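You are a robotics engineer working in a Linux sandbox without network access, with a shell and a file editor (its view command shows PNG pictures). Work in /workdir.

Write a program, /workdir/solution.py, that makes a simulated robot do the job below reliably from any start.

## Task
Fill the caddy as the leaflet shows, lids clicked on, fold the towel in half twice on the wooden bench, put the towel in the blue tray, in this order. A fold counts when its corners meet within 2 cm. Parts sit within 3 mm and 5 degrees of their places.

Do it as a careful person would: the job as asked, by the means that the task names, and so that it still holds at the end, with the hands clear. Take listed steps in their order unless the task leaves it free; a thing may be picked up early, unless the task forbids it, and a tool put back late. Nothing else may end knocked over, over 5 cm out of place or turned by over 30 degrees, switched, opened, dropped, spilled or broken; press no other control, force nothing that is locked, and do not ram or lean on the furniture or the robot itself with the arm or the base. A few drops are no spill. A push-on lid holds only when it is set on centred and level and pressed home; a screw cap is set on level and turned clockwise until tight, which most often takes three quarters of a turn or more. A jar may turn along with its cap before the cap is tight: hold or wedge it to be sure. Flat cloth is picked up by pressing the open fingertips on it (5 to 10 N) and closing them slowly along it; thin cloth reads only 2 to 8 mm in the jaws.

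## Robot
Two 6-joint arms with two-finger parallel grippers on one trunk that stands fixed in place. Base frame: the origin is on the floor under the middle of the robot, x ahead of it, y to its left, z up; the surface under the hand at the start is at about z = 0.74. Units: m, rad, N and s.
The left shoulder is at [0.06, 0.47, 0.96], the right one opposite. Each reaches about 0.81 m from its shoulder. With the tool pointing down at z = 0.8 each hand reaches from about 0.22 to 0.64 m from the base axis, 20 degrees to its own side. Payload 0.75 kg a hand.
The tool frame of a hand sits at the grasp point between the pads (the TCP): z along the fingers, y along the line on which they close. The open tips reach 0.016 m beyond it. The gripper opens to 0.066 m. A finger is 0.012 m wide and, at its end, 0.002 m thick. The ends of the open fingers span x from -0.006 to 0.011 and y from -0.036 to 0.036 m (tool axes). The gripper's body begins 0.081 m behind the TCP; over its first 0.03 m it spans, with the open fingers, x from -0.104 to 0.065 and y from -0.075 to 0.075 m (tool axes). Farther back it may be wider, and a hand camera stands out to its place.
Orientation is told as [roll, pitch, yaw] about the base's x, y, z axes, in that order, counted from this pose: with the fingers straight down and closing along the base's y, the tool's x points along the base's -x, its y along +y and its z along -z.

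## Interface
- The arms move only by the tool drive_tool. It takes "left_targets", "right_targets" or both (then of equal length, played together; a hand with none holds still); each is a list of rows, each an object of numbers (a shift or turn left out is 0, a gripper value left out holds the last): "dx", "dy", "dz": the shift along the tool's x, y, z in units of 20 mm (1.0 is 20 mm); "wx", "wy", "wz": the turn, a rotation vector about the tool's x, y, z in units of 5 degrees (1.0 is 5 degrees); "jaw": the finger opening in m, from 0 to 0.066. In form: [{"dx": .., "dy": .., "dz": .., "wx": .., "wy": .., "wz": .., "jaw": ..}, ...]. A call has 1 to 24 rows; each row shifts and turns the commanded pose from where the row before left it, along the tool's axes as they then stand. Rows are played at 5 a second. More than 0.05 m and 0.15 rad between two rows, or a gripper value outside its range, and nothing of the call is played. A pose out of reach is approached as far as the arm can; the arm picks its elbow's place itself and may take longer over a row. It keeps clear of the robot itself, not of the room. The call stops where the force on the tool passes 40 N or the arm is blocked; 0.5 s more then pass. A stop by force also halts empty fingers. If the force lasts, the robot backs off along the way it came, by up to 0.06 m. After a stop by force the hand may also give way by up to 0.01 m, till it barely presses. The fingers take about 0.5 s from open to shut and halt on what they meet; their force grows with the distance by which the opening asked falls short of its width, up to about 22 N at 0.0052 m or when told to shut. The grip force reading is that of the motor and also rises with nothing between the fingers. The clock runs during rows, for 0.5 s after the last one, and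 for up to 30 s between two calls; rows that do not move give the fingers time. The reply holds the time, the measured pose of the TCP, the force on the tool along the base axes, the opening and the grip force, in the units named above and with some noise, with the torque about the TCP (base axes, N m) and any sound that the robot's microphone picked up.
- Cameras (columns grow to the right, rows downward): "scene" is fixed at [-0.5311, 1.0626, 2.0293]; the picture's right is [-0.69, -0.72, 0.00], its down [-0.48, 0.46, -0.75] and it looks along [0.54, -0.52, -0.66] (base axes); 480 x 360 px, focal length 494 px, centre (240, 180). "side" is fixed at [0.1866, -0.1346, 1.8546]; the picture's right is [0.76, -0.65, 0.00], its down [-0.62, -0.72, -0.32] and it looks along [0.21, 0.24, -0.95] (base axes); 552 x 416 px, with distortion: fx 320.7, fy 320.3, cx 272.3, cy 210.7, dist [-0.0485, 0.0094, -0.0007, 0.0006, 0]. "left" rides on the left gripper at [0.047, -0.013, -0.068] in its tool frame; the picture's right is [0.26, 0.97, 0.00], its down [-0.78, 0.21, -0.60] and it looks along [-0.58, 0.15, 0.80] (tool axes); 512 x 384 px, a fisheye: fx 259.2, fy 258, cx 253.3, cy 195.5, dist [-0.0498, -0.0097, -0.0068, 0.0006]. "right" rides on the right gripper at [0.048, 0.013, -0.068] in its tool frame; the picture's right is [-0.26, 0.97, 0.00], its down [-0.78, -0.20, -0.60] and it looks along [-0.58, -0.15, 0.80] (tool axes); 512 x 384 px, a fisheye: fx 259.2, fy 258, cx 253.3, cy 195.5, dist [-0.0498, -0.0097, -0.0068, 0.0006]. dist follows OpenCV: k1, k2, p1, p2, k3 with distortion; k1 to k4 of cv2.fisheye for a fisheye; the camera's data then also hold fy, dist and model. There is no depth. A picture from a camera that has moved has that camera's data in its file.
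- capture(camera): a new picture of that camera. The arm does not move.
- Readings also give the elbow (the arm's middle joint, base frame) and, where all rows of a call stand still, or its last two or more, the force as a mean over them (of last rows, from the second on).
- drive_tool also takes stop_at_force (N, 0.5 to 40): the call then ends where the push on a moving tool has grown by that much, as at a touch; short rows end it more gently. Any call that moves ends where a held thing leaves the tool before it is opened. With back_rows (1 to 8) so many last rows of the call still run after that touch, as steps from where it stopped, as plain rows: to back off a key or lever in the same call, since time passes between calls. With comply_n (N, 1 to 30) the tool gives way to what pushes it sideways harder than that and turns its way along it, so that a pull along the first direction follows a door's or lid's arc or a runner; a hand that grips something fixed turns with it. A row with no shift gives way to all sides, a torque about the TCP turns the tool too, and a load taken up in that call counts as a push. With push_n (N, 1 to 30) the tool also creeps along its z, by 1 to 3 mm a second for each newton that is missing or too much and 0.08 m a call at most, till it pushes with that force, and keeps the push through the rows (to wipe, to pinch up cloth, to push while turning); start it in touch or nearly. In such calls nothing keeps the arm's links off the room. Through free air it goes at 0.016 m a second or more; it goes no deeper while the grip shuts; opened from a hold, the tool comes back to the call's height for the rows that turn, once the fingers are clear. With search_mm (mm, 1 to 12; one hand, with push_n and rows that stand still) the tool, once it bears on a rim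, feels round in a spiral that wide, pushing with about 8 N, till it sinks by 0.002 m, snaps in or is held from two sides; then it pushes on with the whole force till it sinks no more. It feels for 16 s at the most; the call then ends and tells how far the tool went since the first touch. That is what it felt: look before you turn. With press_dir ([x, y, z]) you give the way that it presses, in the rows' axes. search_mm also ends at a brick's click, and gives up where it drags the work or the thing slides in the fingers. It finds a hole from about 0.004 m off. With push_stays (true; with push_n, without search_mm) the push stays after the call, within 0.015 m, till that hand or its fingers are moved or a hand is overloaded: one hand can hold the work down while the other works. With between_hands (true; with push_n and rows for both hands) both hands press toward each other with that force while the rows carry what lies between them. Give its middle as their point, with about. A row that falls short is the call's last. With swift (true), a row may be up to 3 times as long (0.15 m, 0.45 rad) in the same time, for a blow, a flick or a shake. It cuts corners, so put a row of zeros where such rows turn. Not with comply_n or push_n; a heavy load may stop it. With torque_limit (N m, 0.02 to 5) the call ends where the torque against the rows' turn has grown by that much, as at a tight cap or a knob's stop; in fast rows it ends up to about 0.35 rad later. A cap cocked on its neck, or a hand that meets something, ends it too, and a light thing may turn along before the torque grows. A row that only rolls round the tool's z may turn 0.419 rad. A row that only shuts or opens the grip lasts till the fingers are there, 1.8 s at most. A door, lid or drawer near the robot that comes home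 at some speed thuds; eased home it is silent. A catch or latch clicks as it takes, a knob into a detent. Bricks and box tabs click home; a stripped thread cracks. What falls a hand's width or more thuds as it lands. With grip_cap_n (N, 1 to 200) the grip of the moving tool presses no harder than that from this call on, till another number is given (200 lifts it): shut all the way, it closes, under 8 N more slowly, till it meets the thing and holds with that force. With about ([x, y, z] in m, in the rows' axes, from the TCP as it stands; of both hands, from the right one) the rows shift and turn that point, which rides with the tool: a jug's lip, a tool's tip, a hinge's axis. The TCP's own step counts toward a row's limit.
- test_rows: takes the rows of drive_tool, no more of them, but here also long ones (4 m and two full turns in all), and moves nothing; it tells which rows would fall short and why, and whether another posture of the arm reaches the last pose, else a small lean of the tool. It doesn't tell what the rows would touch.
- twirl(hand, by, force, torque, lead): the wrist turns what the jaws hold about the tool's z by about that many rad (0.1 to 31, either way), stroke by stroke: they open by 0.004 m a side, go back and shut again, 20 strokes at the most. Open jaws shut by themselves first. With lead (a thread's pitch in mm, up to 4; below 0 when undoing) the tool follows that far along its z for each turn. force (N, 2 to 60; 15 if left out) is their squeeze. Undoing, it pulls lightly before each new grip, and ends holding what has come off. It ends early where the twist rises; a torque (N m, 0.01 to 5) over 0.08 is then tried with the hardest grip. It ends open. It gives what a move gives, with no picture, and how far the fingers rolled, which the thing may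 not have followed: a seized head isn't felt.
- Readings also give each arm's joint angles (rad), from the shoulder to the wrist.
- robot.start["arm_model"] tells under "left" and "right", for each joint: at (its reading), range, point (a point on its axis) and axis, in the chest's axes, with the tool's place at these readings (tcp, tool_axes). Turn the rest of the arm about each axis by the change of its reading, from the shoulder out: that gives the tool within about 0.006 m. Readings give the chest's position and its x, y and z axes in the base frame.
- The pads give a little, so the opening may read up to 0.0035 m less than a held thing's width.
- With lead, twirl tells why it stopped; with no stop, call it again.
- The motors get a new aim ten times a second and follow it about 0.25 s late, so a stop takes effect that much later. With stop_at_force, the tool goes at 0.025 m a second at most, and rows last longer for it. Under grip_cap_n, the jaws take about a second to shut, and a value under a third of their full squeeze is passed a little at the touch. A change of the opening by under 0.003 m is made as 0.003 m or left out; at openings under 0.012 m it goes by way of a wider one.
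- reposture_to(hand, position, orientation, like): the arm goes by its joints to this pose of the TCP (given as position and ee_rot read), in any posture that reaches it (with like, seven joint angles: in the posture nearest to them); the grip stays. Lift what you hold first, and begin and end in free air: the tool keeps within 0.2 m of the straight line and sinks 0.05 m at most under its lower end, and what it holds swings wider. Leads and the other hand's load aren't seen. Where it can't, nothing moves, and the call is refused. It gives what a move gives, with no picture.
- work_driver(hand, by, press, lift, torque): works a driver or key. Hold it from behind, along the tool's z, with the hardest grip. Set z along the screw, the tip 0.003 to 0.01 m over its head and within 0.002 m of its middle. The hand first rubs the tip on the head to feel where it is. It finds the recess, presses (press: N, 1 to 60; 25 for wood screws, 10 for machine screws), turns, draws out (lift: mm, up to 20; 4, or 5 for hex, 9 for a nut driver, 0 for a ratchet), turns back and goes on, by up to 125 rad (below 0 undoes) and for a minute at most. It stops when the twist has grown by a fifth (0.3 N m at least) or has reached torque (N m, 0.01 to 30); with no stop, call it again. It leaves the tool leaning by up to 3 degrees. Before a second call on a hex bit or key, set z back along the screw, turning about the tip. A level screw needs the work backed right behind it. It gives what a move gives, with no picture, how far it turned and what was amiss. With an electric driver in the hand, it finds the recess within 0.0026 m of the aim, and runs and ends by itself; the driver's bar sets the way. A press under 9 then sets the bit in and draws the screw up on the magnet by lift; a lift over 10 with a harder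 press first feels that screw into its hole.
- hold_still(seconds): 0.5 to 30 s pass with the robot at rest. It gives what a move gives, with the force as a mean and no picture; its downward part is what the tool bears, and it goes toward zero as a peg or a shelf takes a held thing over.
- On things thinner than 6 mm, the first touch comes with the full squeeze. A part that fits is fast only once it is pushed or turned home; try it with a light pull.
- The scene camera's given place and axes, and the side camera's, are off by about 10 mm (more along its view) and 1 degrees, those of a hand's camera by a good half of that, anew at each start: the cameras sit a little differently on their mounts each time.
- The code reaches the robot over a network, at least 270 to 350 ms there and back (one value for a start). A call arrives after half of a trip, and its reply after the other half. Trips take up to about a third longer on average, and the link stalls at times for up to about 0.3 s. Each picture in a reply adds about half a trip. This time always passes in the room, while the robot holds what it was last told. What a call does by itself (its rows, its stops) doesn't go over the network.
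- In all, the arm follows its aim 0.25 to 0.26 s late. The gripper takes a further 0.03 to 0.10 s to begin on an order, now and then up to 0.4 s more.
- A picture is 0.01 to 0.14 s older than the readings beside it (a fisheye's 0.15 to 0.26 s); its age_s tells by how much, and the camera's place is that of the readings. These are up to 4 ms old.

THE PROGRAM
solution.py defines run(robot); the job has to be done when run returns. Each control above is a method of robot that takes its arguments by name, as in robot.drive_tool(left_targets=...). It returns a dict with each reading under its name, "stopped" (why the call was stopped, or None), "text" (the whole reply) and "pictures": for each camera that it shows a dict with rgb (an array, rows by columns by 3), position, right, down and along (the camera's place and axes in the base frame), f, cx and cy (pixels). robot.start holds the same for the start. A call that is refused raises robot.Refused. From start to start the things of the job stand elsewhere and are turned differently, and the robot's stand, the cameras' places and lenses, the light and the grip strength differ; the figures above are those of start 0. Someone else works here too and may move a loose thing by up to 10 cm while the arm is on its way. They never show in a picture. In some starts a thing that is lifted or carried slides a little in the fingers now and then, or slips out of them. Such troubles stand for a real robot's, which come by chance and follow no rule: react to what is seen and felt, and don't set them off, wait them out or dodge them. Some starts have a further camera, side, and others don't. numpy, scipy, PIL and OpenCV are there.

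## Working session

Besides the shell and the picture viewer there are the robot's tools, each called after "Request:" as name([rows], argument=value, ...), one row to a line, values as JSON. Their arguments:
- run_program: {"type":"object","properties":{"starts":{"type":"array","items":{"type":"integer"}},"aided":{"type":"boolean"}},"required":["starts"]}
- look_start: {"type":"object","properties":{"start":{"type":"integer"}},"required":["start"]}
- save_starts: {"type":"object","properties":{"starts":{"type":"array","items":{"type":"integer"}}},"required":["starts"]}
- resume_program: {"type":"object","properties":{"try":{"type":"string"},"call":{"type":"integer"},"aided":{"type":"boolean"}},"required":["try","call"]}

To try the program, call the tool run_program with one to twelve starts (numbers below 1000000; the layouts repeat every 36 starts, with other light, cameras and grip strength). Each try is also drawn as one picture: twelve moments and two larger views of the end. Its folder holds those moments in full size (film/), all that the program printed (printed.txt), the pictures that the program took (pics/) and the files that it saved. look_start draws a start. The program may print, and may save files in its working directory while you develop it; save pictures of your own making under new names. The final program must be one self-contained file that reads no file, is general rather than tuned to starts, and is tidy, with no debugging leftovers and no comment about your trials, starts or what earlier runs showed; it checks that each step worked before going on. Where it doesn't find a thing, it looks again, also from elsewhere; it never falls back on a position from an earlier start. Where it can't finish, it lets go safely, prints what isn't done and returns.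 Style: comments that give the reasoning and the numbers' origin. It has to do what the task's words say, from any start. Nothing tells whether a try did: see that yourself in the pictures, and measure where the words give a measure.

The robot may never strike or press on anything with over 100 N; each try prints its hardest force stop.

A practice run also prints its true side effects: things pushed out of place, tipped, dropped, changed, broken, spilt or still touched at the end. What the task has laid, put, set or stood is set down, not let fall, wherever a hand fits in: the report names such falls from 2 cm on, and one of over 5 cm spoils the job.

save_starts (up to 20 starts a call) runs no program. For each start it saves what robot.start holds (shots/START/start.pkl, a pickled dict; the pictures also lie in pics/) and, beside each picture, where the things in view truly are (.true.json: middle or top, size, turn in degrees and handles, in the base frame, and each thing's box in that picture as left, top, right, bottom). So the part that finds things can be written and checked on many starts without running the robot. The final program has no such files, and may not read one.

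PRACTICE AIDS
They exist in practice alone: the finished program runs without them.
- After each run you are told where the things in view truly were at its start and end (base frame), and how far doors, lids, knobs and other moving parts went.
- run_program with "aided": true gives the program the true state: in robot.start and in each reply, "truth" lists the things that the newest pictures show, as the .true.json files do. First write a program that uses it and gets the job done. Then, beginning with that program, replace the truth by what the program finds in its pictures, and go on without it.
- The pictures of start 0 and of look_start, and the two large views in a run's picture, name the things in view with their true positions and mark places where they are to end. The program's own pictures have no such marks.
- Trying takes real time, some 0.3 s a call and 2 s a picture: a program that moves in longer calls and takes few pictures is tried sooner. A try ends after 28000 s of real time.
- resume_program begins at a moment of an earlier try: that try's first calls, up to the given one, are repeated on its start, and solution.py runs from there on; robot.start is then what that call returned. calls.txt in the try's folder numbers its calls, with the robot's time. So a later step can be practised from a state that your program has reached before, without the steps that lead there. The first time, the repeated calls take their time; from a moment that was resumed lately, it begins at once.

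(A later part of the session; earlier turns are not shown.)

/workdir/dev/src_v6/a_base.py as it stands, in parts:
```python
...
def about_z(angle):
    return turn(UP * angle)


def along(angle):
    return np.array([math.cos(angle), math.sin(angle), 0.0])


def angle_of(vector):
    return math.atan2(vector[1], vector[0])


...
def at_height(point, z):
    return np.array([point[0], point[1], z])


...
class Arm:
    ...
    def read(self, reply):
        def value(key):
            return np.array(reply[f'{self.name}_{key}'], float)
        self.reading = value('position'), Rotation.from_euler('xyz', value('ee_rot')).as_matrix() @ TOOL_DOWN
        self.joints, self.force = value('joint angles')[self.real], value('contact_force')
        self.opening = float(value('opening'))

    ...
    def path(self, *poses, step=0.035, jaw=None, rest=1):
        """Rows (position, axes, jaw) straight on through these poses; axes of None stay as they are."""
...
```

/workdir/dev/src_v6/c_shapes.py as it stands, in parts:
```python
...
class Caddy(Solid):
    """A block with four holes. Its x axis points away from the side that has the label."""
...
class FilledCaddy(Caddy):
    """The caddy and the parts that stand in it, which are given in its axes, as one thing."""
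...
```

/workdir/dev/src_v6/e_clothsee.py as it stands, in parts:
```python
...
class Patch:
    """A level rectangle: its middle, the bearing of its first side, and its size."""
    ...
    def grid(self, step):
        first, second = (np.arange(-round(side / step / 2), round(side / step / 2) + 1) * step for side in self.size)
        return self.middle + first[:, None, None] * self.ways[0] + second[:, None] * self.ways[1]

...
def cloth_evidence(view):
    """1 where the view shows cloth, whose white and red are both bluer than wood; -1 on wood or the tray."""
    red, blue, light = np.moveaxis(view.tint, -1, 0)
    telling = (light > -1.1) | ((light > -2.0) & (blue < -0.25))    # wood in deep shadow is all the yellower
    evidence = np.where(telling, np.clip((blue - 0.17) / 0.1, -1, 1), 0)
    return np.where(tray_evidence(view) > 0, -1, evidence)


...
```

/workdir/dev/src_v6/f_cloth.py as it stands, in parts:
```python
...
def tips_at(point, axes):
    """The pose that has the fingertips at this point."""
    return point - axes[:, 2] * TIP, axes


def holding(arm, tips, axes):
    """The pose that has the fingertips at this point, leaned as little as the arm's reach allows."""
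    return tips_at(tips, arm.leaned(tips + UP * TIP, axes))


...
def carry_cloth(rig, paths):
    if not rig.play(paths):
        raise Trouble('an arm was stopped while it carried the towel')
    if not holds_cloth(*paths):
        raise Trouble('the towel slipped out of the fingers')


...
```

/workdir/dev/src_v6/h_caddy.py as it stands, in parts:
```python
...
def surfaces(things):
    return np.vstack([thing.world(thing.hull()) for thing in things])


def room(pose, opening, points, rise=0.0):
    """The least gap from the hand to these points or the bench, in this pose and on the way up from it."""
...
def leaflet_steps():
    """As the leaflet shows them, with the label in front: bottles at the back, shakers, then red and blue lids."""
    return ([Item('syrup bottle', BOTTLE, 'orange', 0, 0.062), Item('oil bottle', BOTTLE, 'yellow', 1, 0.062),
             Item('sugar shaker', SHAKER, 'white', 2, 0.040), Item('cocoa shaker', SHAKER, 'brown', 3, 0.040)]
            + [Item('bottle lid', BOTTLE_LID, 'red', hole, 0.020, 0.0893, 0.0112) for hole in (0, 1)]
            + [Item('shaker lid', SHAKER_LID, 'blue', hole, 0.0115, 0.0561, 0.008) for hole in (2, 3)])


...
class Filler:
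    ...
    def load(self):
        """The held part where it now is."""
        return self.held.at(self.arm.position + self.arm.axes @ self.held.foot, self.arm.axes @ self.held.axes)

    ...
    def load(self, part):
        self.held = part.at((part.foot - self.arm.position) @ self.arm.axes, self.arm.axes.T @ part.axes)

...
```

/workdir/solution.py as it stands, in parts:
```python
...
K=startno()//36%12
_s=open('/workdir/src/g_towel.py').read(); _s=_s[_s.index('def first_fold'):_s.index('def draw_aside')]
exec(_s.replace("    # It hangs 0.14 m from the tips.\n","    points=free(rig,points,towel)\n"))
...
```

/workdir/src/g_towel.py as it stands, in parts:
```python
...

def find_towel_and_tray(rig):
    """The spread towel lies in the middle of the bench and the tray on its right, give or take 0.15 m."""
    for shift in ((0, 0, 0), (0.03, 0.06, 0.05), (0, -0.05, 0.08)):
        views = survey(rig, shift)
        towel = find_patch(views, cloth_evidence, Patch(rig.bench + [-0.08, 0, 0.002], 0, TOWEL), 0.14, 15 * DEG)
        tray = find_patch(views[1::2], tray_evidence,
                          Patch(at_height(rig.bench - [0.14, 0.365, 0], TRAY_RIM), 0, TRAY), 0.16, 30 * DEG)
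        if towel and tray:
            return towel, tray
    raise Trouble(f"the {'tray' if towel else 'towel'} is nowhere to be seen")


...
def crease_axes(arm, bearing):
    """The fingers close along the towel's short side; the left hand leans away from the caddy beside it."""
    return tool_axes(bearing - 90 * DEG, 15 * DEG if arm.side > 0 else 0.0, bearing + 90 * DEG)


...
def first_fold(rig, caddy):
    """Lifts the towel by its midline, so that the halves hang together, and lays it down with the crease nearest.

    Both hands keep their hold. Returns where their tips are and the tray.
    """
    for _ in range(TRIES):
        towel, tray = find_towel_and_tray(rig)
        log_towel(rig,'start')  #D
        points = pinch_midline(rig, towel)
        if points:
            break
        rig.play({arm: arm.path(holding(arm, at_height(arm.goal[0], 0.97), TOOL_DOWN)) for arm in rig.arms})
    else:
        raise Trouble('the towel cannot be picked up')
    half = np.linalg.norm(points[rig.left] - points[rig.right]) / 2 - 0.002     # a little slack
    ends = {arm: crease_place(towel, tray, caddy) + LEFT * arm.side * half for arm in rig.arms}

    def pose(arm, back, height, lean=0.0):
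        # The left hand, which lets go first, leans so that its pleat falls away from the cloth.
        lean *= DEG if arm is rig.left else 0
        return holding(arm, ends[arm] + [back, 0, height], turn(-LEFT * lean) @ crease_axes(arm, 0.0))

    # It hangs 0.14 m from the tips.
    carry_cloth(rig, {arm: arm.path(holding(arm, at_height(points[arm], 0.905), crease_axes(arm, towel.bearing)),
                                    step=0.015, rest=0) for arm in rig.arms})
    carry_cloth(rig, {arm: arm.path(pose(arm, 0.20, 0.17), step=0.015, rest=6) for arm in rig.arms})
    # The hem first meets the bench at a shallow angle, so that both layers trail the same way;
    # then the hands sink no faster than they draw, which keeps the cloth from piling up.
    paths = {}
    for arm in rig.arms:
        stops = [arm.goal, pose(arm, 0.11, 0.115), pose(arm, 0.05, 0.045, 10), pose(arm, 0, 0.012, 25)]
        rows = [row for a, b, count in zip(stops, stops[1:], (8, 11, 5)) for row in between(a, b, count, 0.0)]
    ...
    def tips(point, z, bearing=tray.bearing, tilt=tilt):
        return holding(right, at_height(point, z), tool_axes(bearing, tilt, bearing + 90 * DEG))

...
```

```bash
cd /workdir && cat > dev/rm.py <<'E'
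import sys,glob,numpy as np
exec(open('/workdir/dev/x.py').read())
seen=set()
class A: side=1
for d in sorted(glob.glob('/workdir/runs/07[3-6]*')):
    s=int(d.split('start')[-1])
    if s%36 in seen: continue
    seen.add(s%36); L=pickle.load(open(d+'/log.pkl','rb')); T=L['start']['truth']
    t=[t for t in T if t['name']=='topping caddy'][0]; C=np.array([t for t in T if t['name']=='towel'][0]['own_corners'])
    c=Caddy(at_height(t['centre'],.74),about_z((t['yaw']+90)*DEG)); f=FilledCaddy(c,[i.part.at(i.place) for i in leaflet_steps()])
    b=angle_of(C[1]-C[0]+C[2]-C[3]); p=(C[2]+C[3])/2-along(b+90*DEG)*0.032; P=surfaces([f])
    print(s%36,p.round(3),c.foot.round(3),[int(1000*room(tips_at(at_height(p-AHEAD*k,.758),crease_axes(A,b)),0.0,P,0.0)) for k in(0,.03,.06,.09)],int(1000*room(tips_at(at_height(p-AHEAD*.09,.758),crease_axes(A,b)),0.0,P,0.15)))
E
python dev/rm.py | sort -n
```

```text
0 [0.452 0.249 0.742] [0.378 0.372 0.74 ] [35, 32, 34, 40] 40
1 [0.452 0.249 0.742] [0.335 0.405 0.74 ] [84, 70, 65, 66] 66
2 [0.452 0.249 0.742] [0.423 0.366 0.74 ] [29, 35, 37, 41] 40
3 [0.402 0.199 0.742] [0.272 0.323 0.74 ] [71, 49, 36, 34] 34
4 [0.419 0.249 0.742] [0.308 0.408 0.74 ] [83, 72, 69, 71] 71
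5 [0.406 0.248 0.742] [0.326 0.36  0.74 ] [28, 22, 23, 29] 29
6 [0.452 0.249 0.742] [0.337 0.37  0.74 ] [57, 39, 31, 31] 31
7 [0.533 0.187 0.742] [0.368 0.35  0.74 ] [84, 84, 83, 74] 74
8 [0.438 0.14  0.742] [0.323 0.341 0.74 ] [84, 84, 84, 84] 84
9 [0.399 0.247 0.742] [0.35  0.377 0.74 ] [39, 39, 43, 49] 49
10 [0.443 0.244 0.742] [0.344 0.381 0.74 ] [58, 48, 47, 50] 50
11 [0.411 0.257 0.742] [0.333 0.395 0.74 ] [48, 42, 41, 46] 46
12 [0.466 0.241 0.742] [0.33  0.365 0.74 ] [72, 53, 36, 31] 31
13 [0.452 0.199 0.742] [0.33  0.331 0.74 ] [69, 50, 41, 41] 41
14 [0.512 0.19  0.742] [0.382 0.345 0.74 ] [84, 74, 65, 64] 64
15 [0.452 0.249 0.742] [0.325 0.448 0.74 ] [84, 84, 84, 84] 84
16 [0.482 0.206 0.742] [0.395 0.37  0.74 ] [83, 81, 73, 71] 71
17 [0.511 0.193 0.742] [0.373 0.384 0.74 ] [84, 84, 84, 84] 84
18 [0.467 0.216 0.742] [0.434 0.334 0.74 ] [31, 36, 37, 40] 39
19 [0.474 0.256 0.742] [0.329 0.375 0.74 ] [79, 55, 36, 29] 29
20 [0.448 0.243 0.742] [0.31  0.367 0.74 ] [74, 54, 37, 33] 32
21 [0.452 0.249 0.742] [0.328 0.406 0.74 ] [84, 73, 66, 66] 66
22 [0.557 0.198 0.742] [0.393 0.335 0.74 ] [84, 82, 61, 48] 48
23 [0.483 0.256 0.742] [0.337 0.391 0.74 ] [84, 73, 50, 36] 36
24 [0.452 0.249 0.742] [0.322 0.382 0.74 ] [76, 59, 51, 51] 51
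25 [0.481 0.263 0.748] [0.358 0.368 0.74 ] [55, 32, 18, 19] 18
26 [0.452 0.249 0.742] [0.359 0.385 0.74 ] [54, 46, 46, 50] 50
27 [0.458 0.211 0.745] [0.274 0.355 0.74 ] [84, 84, 79, 61] 61
28 [0.449 0.202 0.742] [0.358 0.353 0.74 ] [68, 63, 62, 65] 65
29 [0.529 0.187 0.742] [0.384 0.378 0.74 ] [84, 84, 84, 84] 84
30 [0.429 0.254 0.742] [0.368 0.389 0.74 ] [39, 34, 34, 39] 39
31 [0.388 0.242 0.742] [0.263 0.376 0.74 ] [73, 53, 43, 42] 42
32 [0.452 0.249 0.742] [0.311 0.373 0.74 ] [76, 57, 39, 32] 32
33 [0.416 0.251 0.742] [0.328 0.375 0.74 ] [41, 31, 31, 37] 37
34 [0.502 0.199 0.742] [0.395 0.346 0.74 ] [74, 60, 56, 56] 56
35 [0.452 0.249 0.742] [0.377 0.371 0.74 ] [36, 34, 36, 41] 41
```

```bash
cd /workdir && python - <<'E'
p='src/g_towel.py'; s=open(p).read()
s=s.replace('''def find_towel_and_tray(rig):
    """The spread towel lies in the middle of the bench and the tray on its right, give or take 0.15 m."""
''','''def touches_leaflet(views, towel):
    """Whether white paper shows right behind the towel's far edge, where otherwise there is bare wood."""
    strip = Patch(towel.middle + towel.ways[0] * (TOWEL[0] / 2 + 0.008), towel.bearing, (0.008, TOWEL[1] - 0.02))
    votes = np.clip(sum(view.at(strip.grid(0.002), cloth_evidence(view)) for view in views), -1, 1).mean(0)
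    return (votes > 0).sum() * 0.002 > 0.02


def find_towel_and_tray(rig):
    """The spread towel lies in the middle of the bench and the tray on its right, give or take 0.15 m.

    Returns both, and whether the leaflet may be standing on the towel.
    """
''')
s=s.replace("            return towel, tray\n","            return towel, tray, touches_leaflet(views, towel)\n")
s=s.replace("        towel, tray = find_towel_and_tray(rig)\n","        towel, tray, pinned = find_towel_and_tray(rig)\n")
s=s.replace('''    # It hangs 0.14 m from the tips.
''','''    print('pinned',pinned)  #D
    if pinned:      # Lifted at once, it would take the leaflet along. Drawn flat, it comes free within 0.08 m.
        points = {arm: at_height(point - AHEAD * 0.09, BENCH_Z + 0.016) for arm, point in points.items()}
        carry_cloth(rig, {arm: arm.path(holding(arm, points[arm], crease_axes(arm, towel.bearing)), step=0.005, rest=2)
                          for arm in rig.arms})
    # It hangs 0.14 m from the tips.
''')
open(p,'w').write(s)
E
python dev/build.py && cp solution.py dev/build_v7.py && cp -r src dev/src_v7 && grep -n "tell(\|show(\|log_towel\|\.tag\|debug" solution.py
```

```text
1948 lines; longest 127
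```

Request:
run_program(starts=[310,311,312,313,314,315,316,317,318,319,320,321])

```text
start 310: the program ran to its end; ended at 630 s after 343 calls; force stops 0; side effects: none; picture: runs/080_start310/film.png
truly, at the start (base frame, m): topping caddy middle [0.393, 0.335, 0.755], turned -90.0 degrees; syrup bottle middle [0.577, 0.313, 0.799], turned 71.0 degrees; oil bottle middle [0.533, 0.416, 0.799], turned -102.0 degrees; sugar shaker middle [0.674, 0.29, 0.772], turned -31.0 degrees; cocoa shaker middle [0.591, 0.566, 0.772], turned 3.0 degrees; bottle lid middle [0.664, 0.438, 0.757], turned 148.0 degrees; bottle lid middle [0.5, 0.282, 0.757], turned -155.0 degrees; shaker lid middle [0.436, 0.478, 0.747], turned -43.0 degrees; shaker lid middle [0.329, 0.489, 0.747], turned 170.0 degrees; towel middle [0.547, 0.004, 0.741], its own corners [[0.371, -0.221, 0.741], [0.688, -0.239, 0.741], [0.717, 0.22, 0.741], [0.401, 0.239, 0.743]], 100% lying open; wooden bench top [0.61, 0.0, 0.74], turned -90.0 degrees; blue tray top [0.465, -0.365, 0.745], turned -90.0 degrees; blue tray middle [0.465, -0.365, 0.755], turned -90.0 degrees
truly, at the end (base frame, m): topping caddy middle [0.393, 0.335, 0.755], turned -90.0 degrees; syrup bottle middle [0.424, 0.364, 0.807], turned 83.0 degrees; oil bottle middle [0.423, 0.303, 0.807], turned -65.0 degrees; sugar shaker middle [0.362, 0.365, 0.78], turned -13.0 degrees; cocoa shaker middle [0.361, 0.304, 0.78], turned 35.0 degrees; bottle lid middle [0.424, 0.364, 0.854], turned 162.0 degrees; bottle lid middle [0.423, 0.303, 0.854], turned -92.0 degrees; shaker lid middle [0.362, 0.365, 0.811], turned -44.0 degrees; shaker lid middle [0.361, 0.304, 0.811], turned -151.0 degrees; towel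 middle [0.427, -0.388, 0.754], its own corners [[0.486, -0.286, 0.752], [0.482, -0.281, 0.752], [0.48, -0.273, 0.747], [0.484, -0.279, 0.746]], 22% lying open; wooden bench top [0.61, 0.0, 0.74], turned -90.0 degrees; blue tray top [0.465, -0.365, 0.745], turned -90.0 degrees; blue tray middle [0.465, -0.365, 0.755], turned -90.0 degrees
Done: the caddy is filled and the folded towel lies in the tray.

start 311: the program ran to its end; ended at 539 s after 301 calls; force stops 0; side effects: none; picture: runs/080_start311/film.png
truly, at the start (base frame, m): topping caddy middle [0.337, 0.391, 0.755], turned -115.0 degrees; syrup bottle middle [0.501, 0.315, 0.799], turned 178.0 degrees; oil bottle middle [0.544, 0.429, 0.799], turned 169.0 degrees; sugar shaker middle [0.476, 0.516, 0.772], turned -165.0 degrees; cocoa shaker middle [0.68, 0.481, 0.772], turned 81.0 degrees; bottle lid middle [0.615, 0.453, 0.757], turned 131.0 degrees; bottle lid middle [0.361, 0.568, 0.757], turned 73.0 degrees; shaker lid middle [0.422, 0.59, 0.747], turned -1.0 degrees; shaker lid middle [0.645, 0.374, 0.747], turned -52.0 degrees; towel middle [0.477, 0.062, 0.741], its own corners [[0.305, -0.166, 0.741], [0.622, -0.179, 0.741], [0.642, 0.281, 0.741], [0.327, 0.295, 0.743]], 100% lying open; wooden bench top [0.56, 0.05, 0.74], turned -90.0 degrees; blue tray top [0.415, -0.315, 0.745], turned -90.0 degrees; blue tray middle [0.415, -0.315, 0.755], turned -90.0 degrees
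truly, at the end (base frame, m): topping caddy middle [0.337, 0.391, 0.755], turned -115.0 degrees; syrup bottle middle [0.377, 0.406, 0.807], turned 171.0 degrees; oil bottle middle [0.351, 0.349, 0.807], turned 178.0 degrees; sugar shaker middle [0.322, 0.433, 0.78], turned 164.0 degrees; cocoa shaker middle [0.294, 0.375, 0.78], turned 85.0 degrees; bottle lid middle [0.351, 0.349, 0.854], turned 109.0 degrees; bottle lid middle [0.377, 0.406, 0.854], turned 40.0 degrees; shaker lid middle [0.322, 0.433, 0.811], turned -43.0 degrees; shaker lid middle [0.294, 0.375, 0.811], turned -68.0 degrees; towel middle [0.39, -0.34, 0.755], its own corners [[0.461, -0.248, 0.756], [0.458, -0.246, 0.755], [0.454, -0.231, 0.748], [0.454, -0.229, 0.746]], 23% lying open; wooden bench top [0.56, 0.05, 0.74], turned -90.0 degrees; blue tray top [0.415, -0.315, 0.745], turned -90.0 degrees; blue tray middle [0.415, -0.315, 0.755], turned -90.0 degrees
Done: the caddy is filled and the folded towel lies in the tray.

start 312: the program ran to its end; ended at 562 s after 315 calls; force stops 0; side effects: none; picture: runs/080_start312/film.png
truly, at the start (base frame, m): topping caddy middle [0.322, 0.382, 0.755], turned -76.0 degrees; syrup bottle middle [0.412, 0.57, 0.799], turned -17.0 degrees; oil bottle middle [0.551, 0.331, 0.799], turned -62.0 degrees; sugar shaker middle [0.69, 0.475, 0.772], turned -8.0 degrees; cocoa shaker middle [0.598, 0.421, 0.772], turned 142.0 degrees; bottle lid middle [0.703, 0.409, 0.757], turned 116.0 degrees; bottle lid middle [0.53, 0.427, 0.757], turned 87.0 degrees; shaker lid middle [0.622, 0.587, 0.747], turned 4.0 degrees; shaker lid middle [0.678, 0.307, 0.747], turned 139.0 degrees; towel middle [0.452, 0.054, 0.741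], its own corners [[0.286, -0.179, 0.741], [0.604, -0.183, 0.741], [0.611, 0.279, 0.741], [0.294, 0.282, 0.743]], 100% lying open; wooden bench top [0.56, 0.05, 0.74], turned -90.0 degrees; blue tray top [0.415, -0.315, 0.745], turned -90.0 degrees; blue tray middle [0.415, -0.315, 0.755], turned -90.0 degrees; topping set leaflet middle [0.786, 0.04, 0.873], turned -82.0 degrees
truly, at the end (base frame, m): topping caddy middle [0.321, 0.382, 0.755], turned -76.0 degrees; syrup bottle middle [0.344, 0.42, 0.807], turned -19.0 degrees; oil bottle middle [0.359, 0.36, 0.807], turned -6.0 degrees; sugar shaker middle [0.283, 0.405, 0.78], turned 5.0 degrees; cocoa shaker middle [0.299, 0.345, 0.78], turned -168.0 degrees; bottle lid middle [0.344, 0.42, 0.854], turned 144.0 degrees; bottle lid middle [0.359, 0.36, 0.854], turned 114.0 degrees; shaker lid middle [0.283, 0.405, 0.811], turned 7.0 degrees; shaker lid middle [0.299, 0.345, 0.811], turned 169.0 degrees; towel middle [0.384, -0.314, 0.755], its own corners [[0.459, -0.217, 0.752], [0.442, -0.199, 0.753], [0.448, -0.201, 0.748], [0.45, -0.206, 0.746]], 25% lying open; wooden bench top [0.56, 0.05, 0.74], turned -90.0 degrees; blue tray top [0.421, -0.27, 0.745], turned -93.0 degrees; blue tray middle [0.421, -0.27, 0.755], turned -93.0 degrees
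Done: the caddy is filled and the folded towel lies in the tray.

start 313: the program ran to its end; ended at 796 s after 439 calls; force stops 0; side effects: none; picture: runs/080_start313/film.png
truly, at the start (base frame, m): topping caddy middle [0.358, 0.368, 0.755], turned -86.0 degrees; syrup bottle middle [0.743, 0.449, 0.799], turned -123.0 degrees; oil bottle middle [0.589, 0.397, 0.799], turned -176.0 degrees; sugar shaker middle [0.635, 0.474, 0.772], turned 48.0 degrees; cocoa shaker middle [0.34, 0.549, 0.772], turned 158.0 degrees; bottle lid middle [0.564, 0.576, 0.757], turned -1.0 degrees; bottle lid middle [0.473, 0.363, 0.757], turned -87.0 degrees; shaker lid middle [0.493, 0.545, 0.747], turned -47.0 degrees; shaker lid middle [0.667, 0.552, 0.747], turned 90.0 degrees; towel middle [0.474, 0.071, 0.741], its own corners [[0.303, -0.157, 0.741], [0.619, -0.17, 0.741], [0.64, 0.291, 0.741], [0.325, 0.298, 0.754]], 100% lying open; wooden bench top [0.56, 0.05, 0.74], turned -90.0 degrees; blue tray top [0.415, -0.315, 0.745], turned -90.0 degrees; blue tray middle [0.415, -0.315, 0.755], turned -90.0 degrees; topping set leaflet middle [0.751, 0.081, 0.873], turned -98.0 degrees
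truly, at the end (base frame, m): topping caddy middle [0.359, 0.367, 0.755], turned -86.0 degrees; syrup bottle middle [0.386, 0.4, 0.807], turned -60.0 degrees; oil bottle middle [0.391, 0.339, 0.807], turned -133.0 degrees; sugar shaker middle [0.326, 0.395, 0.78], turned 54.0 degrees; cocoa shaker middle [0.329, 0.334, 0.78], turned 178.0 degrees; bottle lid middle [0.386, 0.4, 0.854], turned -9.0 degrees; bottle lid middle [0.391, 0.339, 0.854], turned -47.0 degrees; shaker lid middle [0.329, 0.334, 0.811], turned -52.0 degrees; shaker lid middle [0.326, 0.395, 0.811], turned 86.0 degrees; towel middle [0.378, -0.329, 0.753], its own corners [[0.438, -0.225, 0.755], [0.435, -0.221, 0.755], [0.433, -0.212, 0.759], [0.434, -0.212, 0.746]], 25% lying open; wooden bench top [0.56, 0.05, 0.74], turned -90.0 degrees; blue tray top [0.415, -0.315, 0.745], turned -90.0 degrees; blue tray middle [0.415, -0.315, 0.755], turned -90.0 degrees
Done: the caddy is filled and the folded towel lies in the tray.

start 314: the program ran to its end; ended at 549 s after 296 calls; force stops 0; side effects: none; picture: runs/080_start314/film.png
truly, at the start (base frame, m): topping caddy middle [0.359, 0.385, 0.755], turned -91.0 degrees; syrup bottle middle [0.441, 0.527, 0.799], turned -64.0 degrees; oil bottle middle [0.483, 0.385, 0.799], turned 30.0 degrees; sugar shaker middle [0.732, 0.539, 0.772], turned -57.0 degrees; cocoa shaker middle [0.722, 0.312, 0.772], turned -133.0 degrees; bottle lid middle [0.444, 0.627, 0.757], turned 66.0 degrees; bottle lid middle [0.506, 0.32, 0.757], turned -22.0 degrees; shaker lid middle [0.359, 0.54, 0.747], turned -98.0 degrees; shaker lid middle [0.604, 0.439, 0.747], turned -49.0 degrees; towel middle [0.452, 0.054, 0.741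], its own corners [[0.286, -0.179, 0.741], [0.604, -0.183, 0.741], [0.611, 0.279, 0.741], [0.294, 0.282, 0.743]], 100% lying open; wooden bench top [0.56, 0.05, 0.74], turned -90.0 degrees; blue tray top [0.415, -0.315, 0.745], turned -90.0 degrees; blue tray middle [0.415, -0.315, 0.755], turned -90.0 degrees; topping set leaflet middle [0.766, 0.013, 0.873], turned -84.0 degrees
truly, at the end (base frame, m): topping caddy middle [0.358, 0.385, 0.755], turned -91.0 degrees; syrup bottle middle [0.388, 0.415, 0.807], turned -74.0 degrees; oil bottle middle [0.389, 0.353, 0.807], turned 70.0 degrees; sugar shaker middle [0.326, 0.416, 0.78], turned -14.0 degrees; cocoa shaker middle [0.325, 0.354, 0.78], turned -81.0 degrees; bottle lid middle [0.389, 0.353, 0.854], turned 45.0 degrees; bottle lid middle [0.388, 0.415, 0.854], turned -5.0 degrees; shaker lid middle [0.326, 0.416, 0.811], turned -81.0 degrees; shaker lid middle [0.325, 0.354, 0.811], turned -47.0 degrees; towel middle [0.374, -0.334, 0.755], its own corners [[0.44, -0.236, 0.753], [0.441, -0.234, 0.751], [0.44, -0.224, 0.747], [0.441, -0.23, 0.746]], 22% lying open; wooden bench top [0.56, 0.05, 0.74], turned -90.0 degrees; blue tray top [0.415, -0.311, 0.745], turned -90.0 degrees; blue tray middle [0.415, -0.311, 0.755], turned -90.0 degrees
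Done: the caddy is filled and the folded towel lies in the tray.

start 315: the program ran to its end; ended at 616 s after 358 calls; force stops 0; side effects: none; picture: runs/080_start315/film.png
truly, at the start (base frame, m): topping caddy middle [0.274, 0.355, 0.755], turned -92.0 degrees; syrup bottle middle [0.676, 0.338, 0.799], turned -69.0 degrees; oil bottle middle [0.294, 0.467, 0.799], turned -145.0 degrees; sugar shaker middle [0.663, 0.256, 0.772], turned -96.0 degrees; cocoa shaker middle [0.612, 0.525, 0.772], turned 117.0 degrees; bottle lid middle [0.546, 0.45, 0.757], turned 2.0 degrees; bottle lid middle [0.733, 0.297, 0.757], turned -2.0 degrees; shaker lid middle [0.398, 0.367, 0.747], turned -124.0 degrees; shaker lid middle [0.56, 0.326, 0.747], turned -148.0 degrees; towel middle [0.455, 0.017, 0.741], its own corners [[0.285, -0.212, 0.741], [0.601, -0.223, 0.741], [0.617, 0.237, 0.747], [0.302, 0.248, 0.743]], 100% lying open; wooden bench top [0.51, 0.0, 0.74], turned -90.0 degrees; blue tray top [0.365, -0.365, 0.745], turned -90.0 degrees; topping set leaflet middle [0.709, -0.003, 0.873], turned -90.0 degrees; blue tray middle [0.365, -0.365, 0.755], turned -90.0 degrees
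truly, at the end (base frame, m): topping caddy middle [0.273, 0.355, 0.755], turned -92.0 degrees; syrup bottle middle [0.305, 0.386, 0.807], turned -57.0 degrees; oil bottle middle [0.303, 0.324, 0.807], turned -116.0 degrees; sugar shaker middle [0.243, 0.387, 0.78], turned -73.0 degrees; cocoa shaker middle [0.241, 0.326, 0.78], turned 139.0 degrees; bottle lid middle [0.305, 0.386, 0.854], turned 3.0 degrees; bottle lid middle [0.303, 0.324, 0.854], turned 23.0 degrees; shaker lid middle [0.241, 0.326, 0.811], turned -75.0 degrees; shaker lid middle [0.243, 0.387, 0.811], turned -133.0 degrees; towel middle [0.351, -0.384, 0.754], its own corners [[0.412, -0.277, 0.751], [0.413, -0.276, 0.749], [0.413, -0.271, 0.747], [0.415, -0.277, 0.746]], 23% lying open; wooden bench top [0.51, 0.0, 0.74], turned -90.0 degrees; blue tray top [0.365, -0.365, 0.745], turned -90.0 degrees; blue tray middle [0.365, -0.365, 0.755], turned -90.0 degrees
Done: the caddy is filled and the folded towel lies in the tray.

start 316: the program ran to its end; ended at 375 s after 203 calls; force stops 0; side effects: sugar lid is still touched; picture: runs/080_start316/film.png
truly, at the start (base frame, m): topping caddy middle [0.358, 0.354, 0.755], turned -87.0 degrees; syrup bottle middle [0.466, 0.575, 0.799], turned 156.0 degrees; oil bottle middle [0.572, 0.387, 0.799], turned -75.0 degrees; sugar shaker middle [0.606, 0.456, 0.772], turned -174.0 degrees; cocoa shaker middle [0.64, 0.339, 0.772], turned -35.0 degrees; bottle lid middle [0.622, 0.272, 0.757], turned -58.0 degrees; bottle lid middle [0.477, 0.36, 0.757], turned -65.0 degrees; shaker lid middle [0.778, 0.401, 0.747], turned 96.0 degrees; shaker lid middle [0.518, 0.479, 0.747], turned 2.0 degrees; towel middle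 [0.463, 0.008, 0.741], its own corners [[0.315, -0.236, 0.741], [0.631, -0.217, 0.741], [0.605, 0.244, 0.741], [0.289, 0.225, 0.743]], 100% lying open; wooden bench top [0.61, 0.0, 0.74], turned -90.0 degrees; blue tray top [0.465, -0.365, 0.745], turned -90.0 degrees; blue tray middle [0.465, -0.365, 0.755], turned -90.0 degrees
truly, at the end (base frame, m): topping caddy middle [0.358, 0.354, 0.755], turned -87.0 degrees; syrup bottle middle [0.387, 0.387, 0.807], turned 145.0 degrees; oil bottle middle [0.392, 0.325, 0.807], turned -33.0 degrees; sugar shaker middle [0.325, 0.384, 0.78], turned -169.0 degrees; cocoa shaker middle [0.33, 0.322, 0.78], turned 11.0 degrees; bottle lid middle [0.387, 0.387, 0.854], turned -39.0 degrees; bottle lid middle [0.392, 0.325, 0.854], turned -45.0 degrees; shaker lid middle [0.778, 0.4, 0.767], turned 95.0 degrees; shaker lid middle [0.325, 0.384, 0.811], turned -5.0 degrees; towel middle [0.463, 0.008, 0.741], its own corners [[0.315, -0.236, 0.741], [0.631, -0.217, 0.741], [0.605, 0.244, 0.741], [0.289, 0.225, 0.743]], 100% lying open; wooden bench top [0.61, 0.0, 0.74], turned -90.0 degrees; blue tray top [0.465, -0.365, 0.745], turned -90.0 degrees; blue tray middle [0.465, -0.365, 0.755], turned -90.0 degrees; topping set leaflet middle [0.806, 0.001, 0.873], turned -81.0 degrees
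Stopped, as there is no room to put the shaker lid down. Not done: filling the caddy, the first fold, the second fold, putting the towel in the tray.
The hands could not be cleared: there is no room to put the shaker lid down.

start 317: the program ran to its end; ended at 619 s after 346 calls; force stops 0; side effects: none; picture: runs/080_start317/film.png
truly, at the start (base frame, m): topping caddy middle [0.384, 0.378, 0.755], turned -91.0 degrees; syrup bottle middle [0.748, 0.291, 0.799], turned -55.0 degrees; oil bottle middle [0.543, 0.476, 0.799], turned 102.0 degrees; sugar shaker middle [0.536, 0.375, 0.772], turned 158.0 degrees; cocoa shaker middle [0.495, 0.287, 0.772], turned -67.0 degrees; bottle lid middle [0.601, 0.413, 0.757], turned 83.0 degrees; bottle lid middle [0.63, 0.324, 0.757], turned -117.0 degrees; shaker lid middle [0.429, 0.537, 0.747], turned 168.0 degrees; shaker lid middle [0.702, 0.366, 0.747], turned -146.0 degrees; towel middle [0.531, -0.008, 0.741], its own corners [[0.368, -0.243, 0.741], [0.685, -0.243, 0.741], [0.688, 0.218, 0.741], [0.371, 0.219, 0.743]], 100% lying open; wooden bench top [0.61, 0.0, 0.74], turned -90.0 degrees; blue tray top [0.465, -0.365, 0.745], turned -90.0 degrees; blue tray middle [0.465, -0.365, 0.755], turned -90.0 degrees
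truly, at the end (base frame, m): topping caddy middle [0.384, 0.379, 0.755], turned -91.0 degrees; syrup bottle middle [0.416, 0.409, 0.807], turned -101.0 degrees; oil bottle middle [0.414, 0.347, 0.807], turned 130.0 degrees; sugar shaker middle [0.353, 0.41, 0.78], turned 162.0 degrees; cocoa shaker middle [0.352, 0.348, 0.78], turned -37.0 degrees; bottle lid middle [0.416, 0.409, 0.854], turned 88.0 degrees; bottle lid middle [0.414, 0.347, 0.854], turned -105.0 degrees; shaker lid middle [0.353, 0.41, 0.811], turned 162.0 degrees; shaker lid middle [0.352, 0.348, 0.811], turned -139.0 degrees; towel middle [0.425, -0.363, 0.754], its own corners [[0.501, -0.271, 0.75], [0.492, -0.258, 0.752], [0.498, -0.252, 0.747], [0.5, -0.258, 0.746]], 25% lying open; wooden bench top [0.61, 0.0, 0.74], turned -90.0 degrees; blue tray top [0.468, -0.316, 0.745], turned -95.0 degrees; blue tray middle [0.468, -0.316, 0.755], turned -95.0 degrees
Done: the caddy is filled and the folded towel lies in the tray.

start 318: the program ran to its end; ended at 644 s after 346 calls; force stops 0; side effects: none; picture: runs/080_start318/film.png
truly, at the start (base frame, m): topping caddy middle [0.368, 0.389, 0.755], turned -124.0 degrees; syrup bottle middle [0.573, 0.321, 0.799], turned 126.0 degrees; oil bottle middle [0.389, 0.575, 0.799], turned 29.0 degrees; sugar shaker middle [0.624, 0.617, 0.772], turned 21.0 degrees; cocoa shaker middle [0.744, 0.36, 0.772], turned -74.0 degrees; bottle lid middle [0.617, 0.438, 0.757], turned -2.0 degrees; bottle lid middle [0.524, 0.43, 0.757], turned 34.0 degrees; shaker lid middle [0.682, 0.288, 0.747], turned -2.0 degrees; shaker lid middle [0.705, 0.45, 0.747], turned -22.0 degrees; towel middle [0.432, 0.06, 0.741],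 its own corners [[0.271, -0.176, 0.741], [0.588, -0.174, 0.741], [0.587, 0.287, 0.741], [0.27, 0.285, 0.743]], 100% lying open; wooden bench top [0.56, 0.05, 0.74], turned -90.0 degrees; blue tray top [0.415, -0.315, 0.745], turned -90.0 degrees; blue tray middle [0.415, -0.315, 0.755], turned -90.0 degrees; topping set leaflet middle [0.776, -0.01, 0.873], turned -94.0 degrees
truly, at the end (base frame, m): topping caddy middle [0.368, 0.389, 0.755], turned -124.0 degrees; syrup bottle middle [0.41, 0.396, 0.807], turned 107.0 degrees; oil bottle middle [0.375, 0.345, 0.807], turned 6.0 degrees; sugar shaker middle [0.36, 0.432, 0.78], turned -25.0 degrees; cocoa shaker middle [0.325, 0.382, 0.78], turned -19.0 degrees; bottle lid middle [0.41, 0.396, 0.854], turned -75.0 degrees; bottle lid middle [0.375, 0.345, 0.854], turned 14.0 degrees; shaker lid middle [0.325, 0.382, 0.811], turned -20.0 degrees; shaker lid middle [0.36, 0.432, 0.811], turned -53.0 degrees; towel middle [0.379, -0.325, 0.752], its own corners [[0.453, -0.228, 0.751], [0.44, -0.212, 0.757], [0.447, -0.213, 0.747], [0.45, -0.217, 0.746]], 24% lying open; wooden bench top [0.56, 0.05, 0.74], turned -90.0 degrees; blue tray top [0.415, -0.315, 0.745], turned -90.0 degrees; blue tray middle [0.415, -0.315, 0.755], turned -90.0 degrees
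Done: the caddy is filled and the folded towel lies in the tray.

start 319: the program ran to its end; ended at 632 s after 511 calls; force stops 0; side effects: none; picture: runs/080_start319/film.png
truly, at the start (base frame, m): topping caddy middle [0.263, 0.376, 0.755], turned -95.0 degrees; syrup bottle middle [0.584, 0.522, 0.799], turned 75.0 degrees; oil bottle middle [0.377, 0.464, 0.799], turned 179.0 degrees; sugar shaker middle [0.473, 0.466, 0.772], turned 30.0 degrees; cocoa shaker middle [0.563, 0.317, 0.772], turned -162.0 degrees; bottle lid middle [0.586, 0.448, 0.757], turned -111.0 degrees; bottle lid middle [0.298, 0.492, 0.757], turned -167.0 degrees; shaker lid middle [0.439, 0.352, 0.747], turned 37.0 degrees; shaker lid middle [0.449, 0.566, 0.747], turned -106.0 degrees; towel middle [0.389, 0.047, 0.741], its own corners [[0.224, -0.187, 0.741], [0.542, -0.189, 0.741], [0.547, 0.272, 0.741], [0.23, 0.275, 0.743]], 100% lying open; wooden bench top [0.51, 0.05, 0.74], turned -90.0 degrees; blue tray top [0.365, -0.315, 0.745], turned -90.0 degrees; blue tray middle [0.365, -0.315, 0.755], turned -90.0 degrees; topping set leaflet middle [0.723, 0.117, 0.873], turned -90.0 degrees
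truly, at the end (base frame, m): topping caddy middle [0.264, 0.378, 0.755], turned -95.0 degrees; syrup bottle middle [0.298, 0.405, 0.807], turned 64.0 degrees; oil bottle middle [0.292, 0.345, 0.807], turned -156.0 degrees; sugar shaker middle [0.236, 0.412, 0.78], turned 35.0 degrees; cocoa shaker middle [0.23, 0.351, 0.78], turned -151.0 degrees; bottle lid middle [0.298, 0.405, 0.854], turned -114.0 degrees; bottle lid middle [0.292, 0.345, 0.854], turned -128.0 degrees; shaker lid middle [0.236, 0.412, 0.811], turned 66.0 degrees; shaker lid middle [0.23, 0.351, 0.811], turned -126.0 degrees; towel middle [0.358, -0.314, 0.756], its own corners [[0.422, -0.203, 0.751], [0.419, -0.202, 0.75], [0.426, -0.207, 0.748], [0.424, -0.213, 0.746]], 24% lying open; wooden bench top [0.51, 0.05, 0.74], turned -90.0 degrees; blue tray top [0.368, -0.283, 0.745], turned -90.0 degrees; blue tray middle [0.368, -0.283, 0.755], turned -90.0 degrees; topping set leaflet middle [0.723, 0.117, 0.873], turned -90.0 degrees
Done: the caddy is filled and the folded towel lies in the tray.

start 320: the program ran to its end; ended at 708 s after 446 calls; force stops 0; side effects: none; picture: runs/080_start320/film.png
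truly, at the start (base frame, m): topping caddy middle [0.311, 0.373, 0.755], turned -95.0 degrees; syrup bottle middle [0.447, 0.565, 0.799], turned -163.0 degrees; oil bottle middle [0.513, 0.332, 0.799], turned 123.0 degrees; sugar shaker middle [0.476, 0.464, 0.772], turned -64.0 degrees; cocoa shaker middle [0.673, 0.308, 0.772], turned -139.0 degrees; bottle lid middle [0.584, 0.611, 0.757], turned 112.0 degrees; bottle lid middle [0.36, 0.524, 0.757], turned -80.0 degrees; shaker lid middle [0.594, 0.398, 0.747], turned -36.0 degrees; shaker lid middle [0.42, 0.377, 0.747], turned 96.0 degrees; towel middle [0.452, 0.054, 0.741], its own corners [[0.286, -0.179, 0.741], [0.604, -0.183, 0.741], [0.611, 0.279, 0.741], [0.294, 0.282, 0.743]], 100% lying open; wooden bench top [0.56, 0.05, 0.74], turned -90.0 degrees; blue tray top [0.415, -0.315, 0.745], turned -90.0 degrees; blue tray middle [0.415, -0.315, 0.755], turned -90.0 degrees; topping set leaflet middle [0.784, 0.044, 0.873], turned -93.0 degrees
truly, at the end (base frame, m): topping caddy middle [0.31, 0.37, 0.755], turned -95.0 degrees; syrup bottle middle [0.343, 0.399, 0.807], turned -175.0 degrees; oil bottle middle [0.337, 0.337, 0.807], turned 165.0 degrees; sugar shaker middle [0.282, 0.403, 0.78], turned -65.0 degrees; cocoa shaker middle [0.277, 0.342, 0.78], turned -109.0 degrees; bottle lid middle [0.343, 0.399, 0.854], turned 93.0 degrees; bottle lid middle [0.337, 0.337, 0.854], turned -94.0 degrees; shaker lid middle [0.282, 0.403, 0.811], turned -34.0 degrees; shaker lid middle [0.277, 0.342, 0.811], turned -133.0 degrees; towel middle [0.381, -0.336, 0.754], its own corners [[0.446, -0.237, 0.751], [0.43, -0.219, 0.753], [0.433, -0.22, 0.748], [0.437, -0.225, 0.746]], 23% lying open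; wooden bench top [0.56, 0.05, 0.74], turned -90.0 degrees; blue tray top [0.415, -0.315, 0.745], turned -90.0 degrees; blue tray middle [0.415, -0.315, 0.755], turned -90.0 degrees
Done: the caddy is filled and the folded towel lies in the tray.

start 321: the program ran to its end; ended at 565 s after 315 calls; force stops 0; side effects: none; picture: runs/080_start321/film.png
truly, at the start (base frame, m): topping caddy middle [0.328, 0.375, 0.755], turned -96.0 degrees; syrup bottle middle [0.746, 0.447, 0.799], turned 85.0 degrees; oil bottle middle [0.448, 0.44, 0.799], turned -83.0 degrees; sugar shaker middle [0.362, 0.579, 0.772], turned -167.0 degrees; cocoa shaker middle [0.586, 0.346, 0.772], turned 28.0 degrees; bottle lid middle [0.609, 0.414, 0.757], turned -77.0 degrees; bottle lid middle [0.524, 0.576, 0.757], turned 178.0 degrees; shaker lid middle [0.46, 0.333, 0.747], turned -105.0 degrees; shaker lid middle [0.595, 0.483, 0.747], turned -65.0 degrees; towel middle [0.411, 0.057, 0.741], its own corners [[0.239, -0.172, 0.741], [0.556, -0.184, 0.741], [0.576, 0.277, 0.741], [0.259, 0.289, 0.743]], 100% lying open; wooden bench top [0.56, 0.05, 0.74], turned -90.0 degrees; blue tray top [0.415, -0.315, 0.745], turned -90.0 degrees; blue tray middle [0.415, -0.315, 0.755], turned -90.0 degrees
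truly, at the end (base frame, m): topping caddy middle [0.327, 0.377, 0.755], turned -96.0 degrees; syrup bottle middle [0.361, 0.405, 0.807], turned 20.0 degrees; oil bottle middle [0.354, 0.343, 0.807], turned -55.0 degrees; sugar shaker middle [0.299, 0.412, 0.78], turned 167.0 degrees; cocoa shaker middle [0.293, 0.35, 0.78], turned 66.0 degrees; bottle lid middle [0.354, 0.343, 0.854], turned -77.0 degrees; bottle lid middle [0.361, 0.405, 0.854], turned 159.0 degrees; shaker lid middle [0.293, 0.35, 0.811], turned -21.0 degrees; shaker lid middle [0.299, 0.412, 0.811], turned -72.0 degrees; towel middle [0.386, -0.329, 0.754], its own corners [[0.452, -0.222, 0.751], [0.445, -0.218, 0.751], [0.454, -0.217, 0.748], [0.457, -0.225, 0.746]], 24% lying open; wooden bench top [0.56, 0.05, 0.74], turned -90.0 degrees; blue tray top [0.415, -0.315, 0.745], turned -90.0 degrees; blue tray middle [0.415, -0.315, 0.755], turned -90.0 degrees
Done: the caddy is filled and the folded towel lies in the tray.
```

View /workdir/runs/080_start312/film.png

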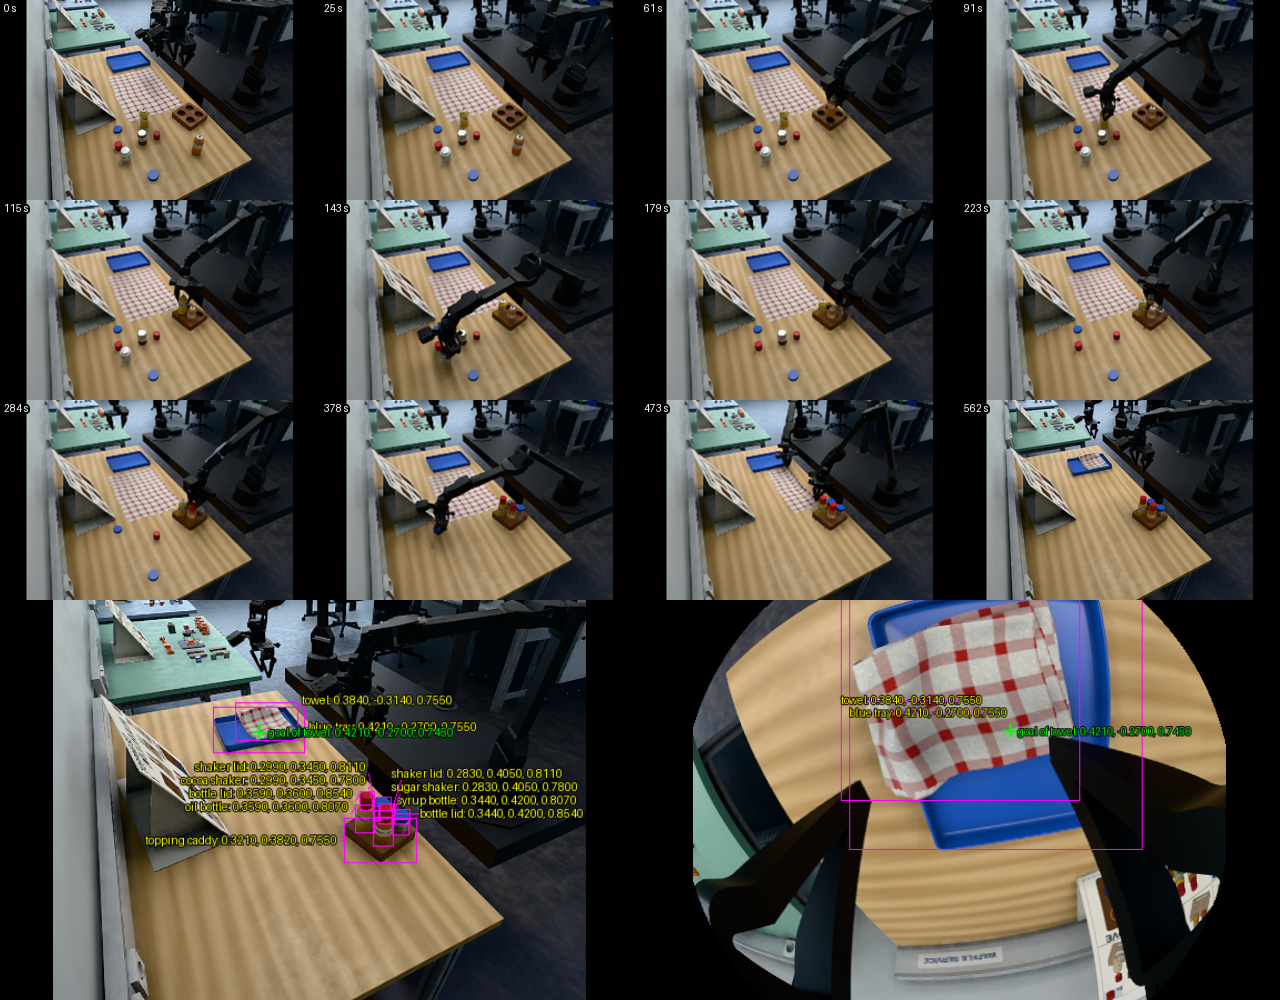

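```bash
cd /workdir && ls runs/080_start312 runs/080_start312/pics | tail -32; tail -25 runs/080_start312/calls.txt | cut -c1-200; cat dev/sheet.py; cat dev/tr.py
```

```text
292_left.json
292_left.png
293_right.json
293_right.png
295_left.json
295_left.png
296_right.json
296_right.png
299_left.json
299_left.png
300_right.json
300_right.png
303_left.json
303_left.png
304_right.json
304_right.png
321_left.json
321_left.png
331_left.json
331_left.png
333_left.json
333_left.png
338_left.json
338_left.png
341_right.json
341_right.png
344_right.json
344_right.png
346_right.json
346_right.png
360_right.json
360_right.png
291 512.1 s drive_tool
292 513.8 s drive_tool
293 515.5 s drive_tool
294 517.5 s drive_tool
295 517.8 s capture
296 520.3 s drive_tool
297 524.6 s drive_tool
298 525.0 s capture
299 528.4 s drive_tool
300 528.8 s capture
301 532.6 s drive_tool
302 532.9 s capture
303 534.5 s drive_tool
304 535.7 s drive_tool
305 537.8 s drive_tool
306 538.8 s drive_tool
307 542.3 s drive_tool
308 544.2 s drive_tool
309 550.0 s drive_tool
310 552.9 s drive_tool
311 555.4 s drive_tool
312 557.0 s drive_tool
313 559.2 s drive_tool
314 561.3 s drive_tool
315 561.6 s capture
import sys,pickle,cv2,numpy as np
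def load(run):
    import glob
    d=sorted(glob.glob(f'/workdir/runs/{run}*'))[0] if not run.startswith('/') else run
    return pickle.load(open(d+'/log.pkl','rb'))
def sheet(ims,cols=4,scale=1.0,labels=None,out='/workdir/view/s.png'):
    H=max(i.shape[0] for i in ims); W=max(i.shape[1] for i in ims); L=[]
    for k,im in enumerate(ims):
        c=np.zeros((H,W,3),np.uint8); c[:im.shape[0],:im.shape[1]]=im
        c=cv2.resize(c,None,fx=scale,fy=scale,interpolation=cv2.INTER_CUBIC if scale>1 else cv2.INTER_AREA)
        if labels: cv2.putText(c,str(labels[k]),(4,18),0,0.6,(0,255,0),2)
        L.append(c)
    while len(L)%cols: L.append(L[0]*0)
    cv2.imwrite(out,np.vstack([np.hstack(L[i:i+cols]) for i in range(0,len(L),cols)])[:,:,::-1])
if __name__=='__main__':
    L=load(sys.argv[1]); idx=eval(sys.argv[2]) if len(sys.argv)>2 else range(len(L['pics']))
    idx=[i for i in idx if i<len(L['pics'])]
    sheet([L['pics'][i]['rgb'] for i in idx],int(sys.argv[3]) if len(sys.argv)>3 else 4,float(sys.argv[4]) if len(sys.argv)>4 else 1,[f"{i} {L['pics'][i]['tag']}" for i in idx])
import sys,re,glob,numpy as np
# transfer summary: change of c0,c1,c2 relative to c3 since fold 2
f=lambda v:','.join(str(int(round(x))) for x in v)
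lo,hi=int(sys.argv[1]),int(sys.argv[2]) if len(sys.argv)>2 else 999
for d in sorted(glob.glob('/workdir/runs/*')):
    name=d.split('/')[-1]
    if not lo<=int(name[:3])<=hi: continue
    C={};top={};o=name.replace('start',''); ex=''
    for l in open(d+'/out.txt'):
        m=re.match(r'\[(\d+)\] (.*) corners (\[\[.*\]\]) top (\S+)',l)
        if m: C[m[2]]=np.array(eval(m[3])); top[m[2]]=float(m[4])*1000-740
        if re.search('VAR',l): o+=' '+l.strip()[4:]
        if re.search('STOP|out of reach',l): ex+=' !'+l.strip()[:60]
        if 'four jaw' in l: o+=' j%.1f'%(1000*float(l.split()[2]))
    rel=lambda t:(C[t]-C[t][3])[:3,:2]
    for t in('shut','held','up','across','in tray'):
        if t in C and 'fold 2' in C: r=rel(t)-rel('fold 2'); o+=f" |{t} "+(f(r[:2,1]) if t!='in tray' else ' '.join(f(v) for v in r)+f" top {top[t]:.0f} z {f(C[t][:,2]-745)}")
    print(o+ex[:150])
```

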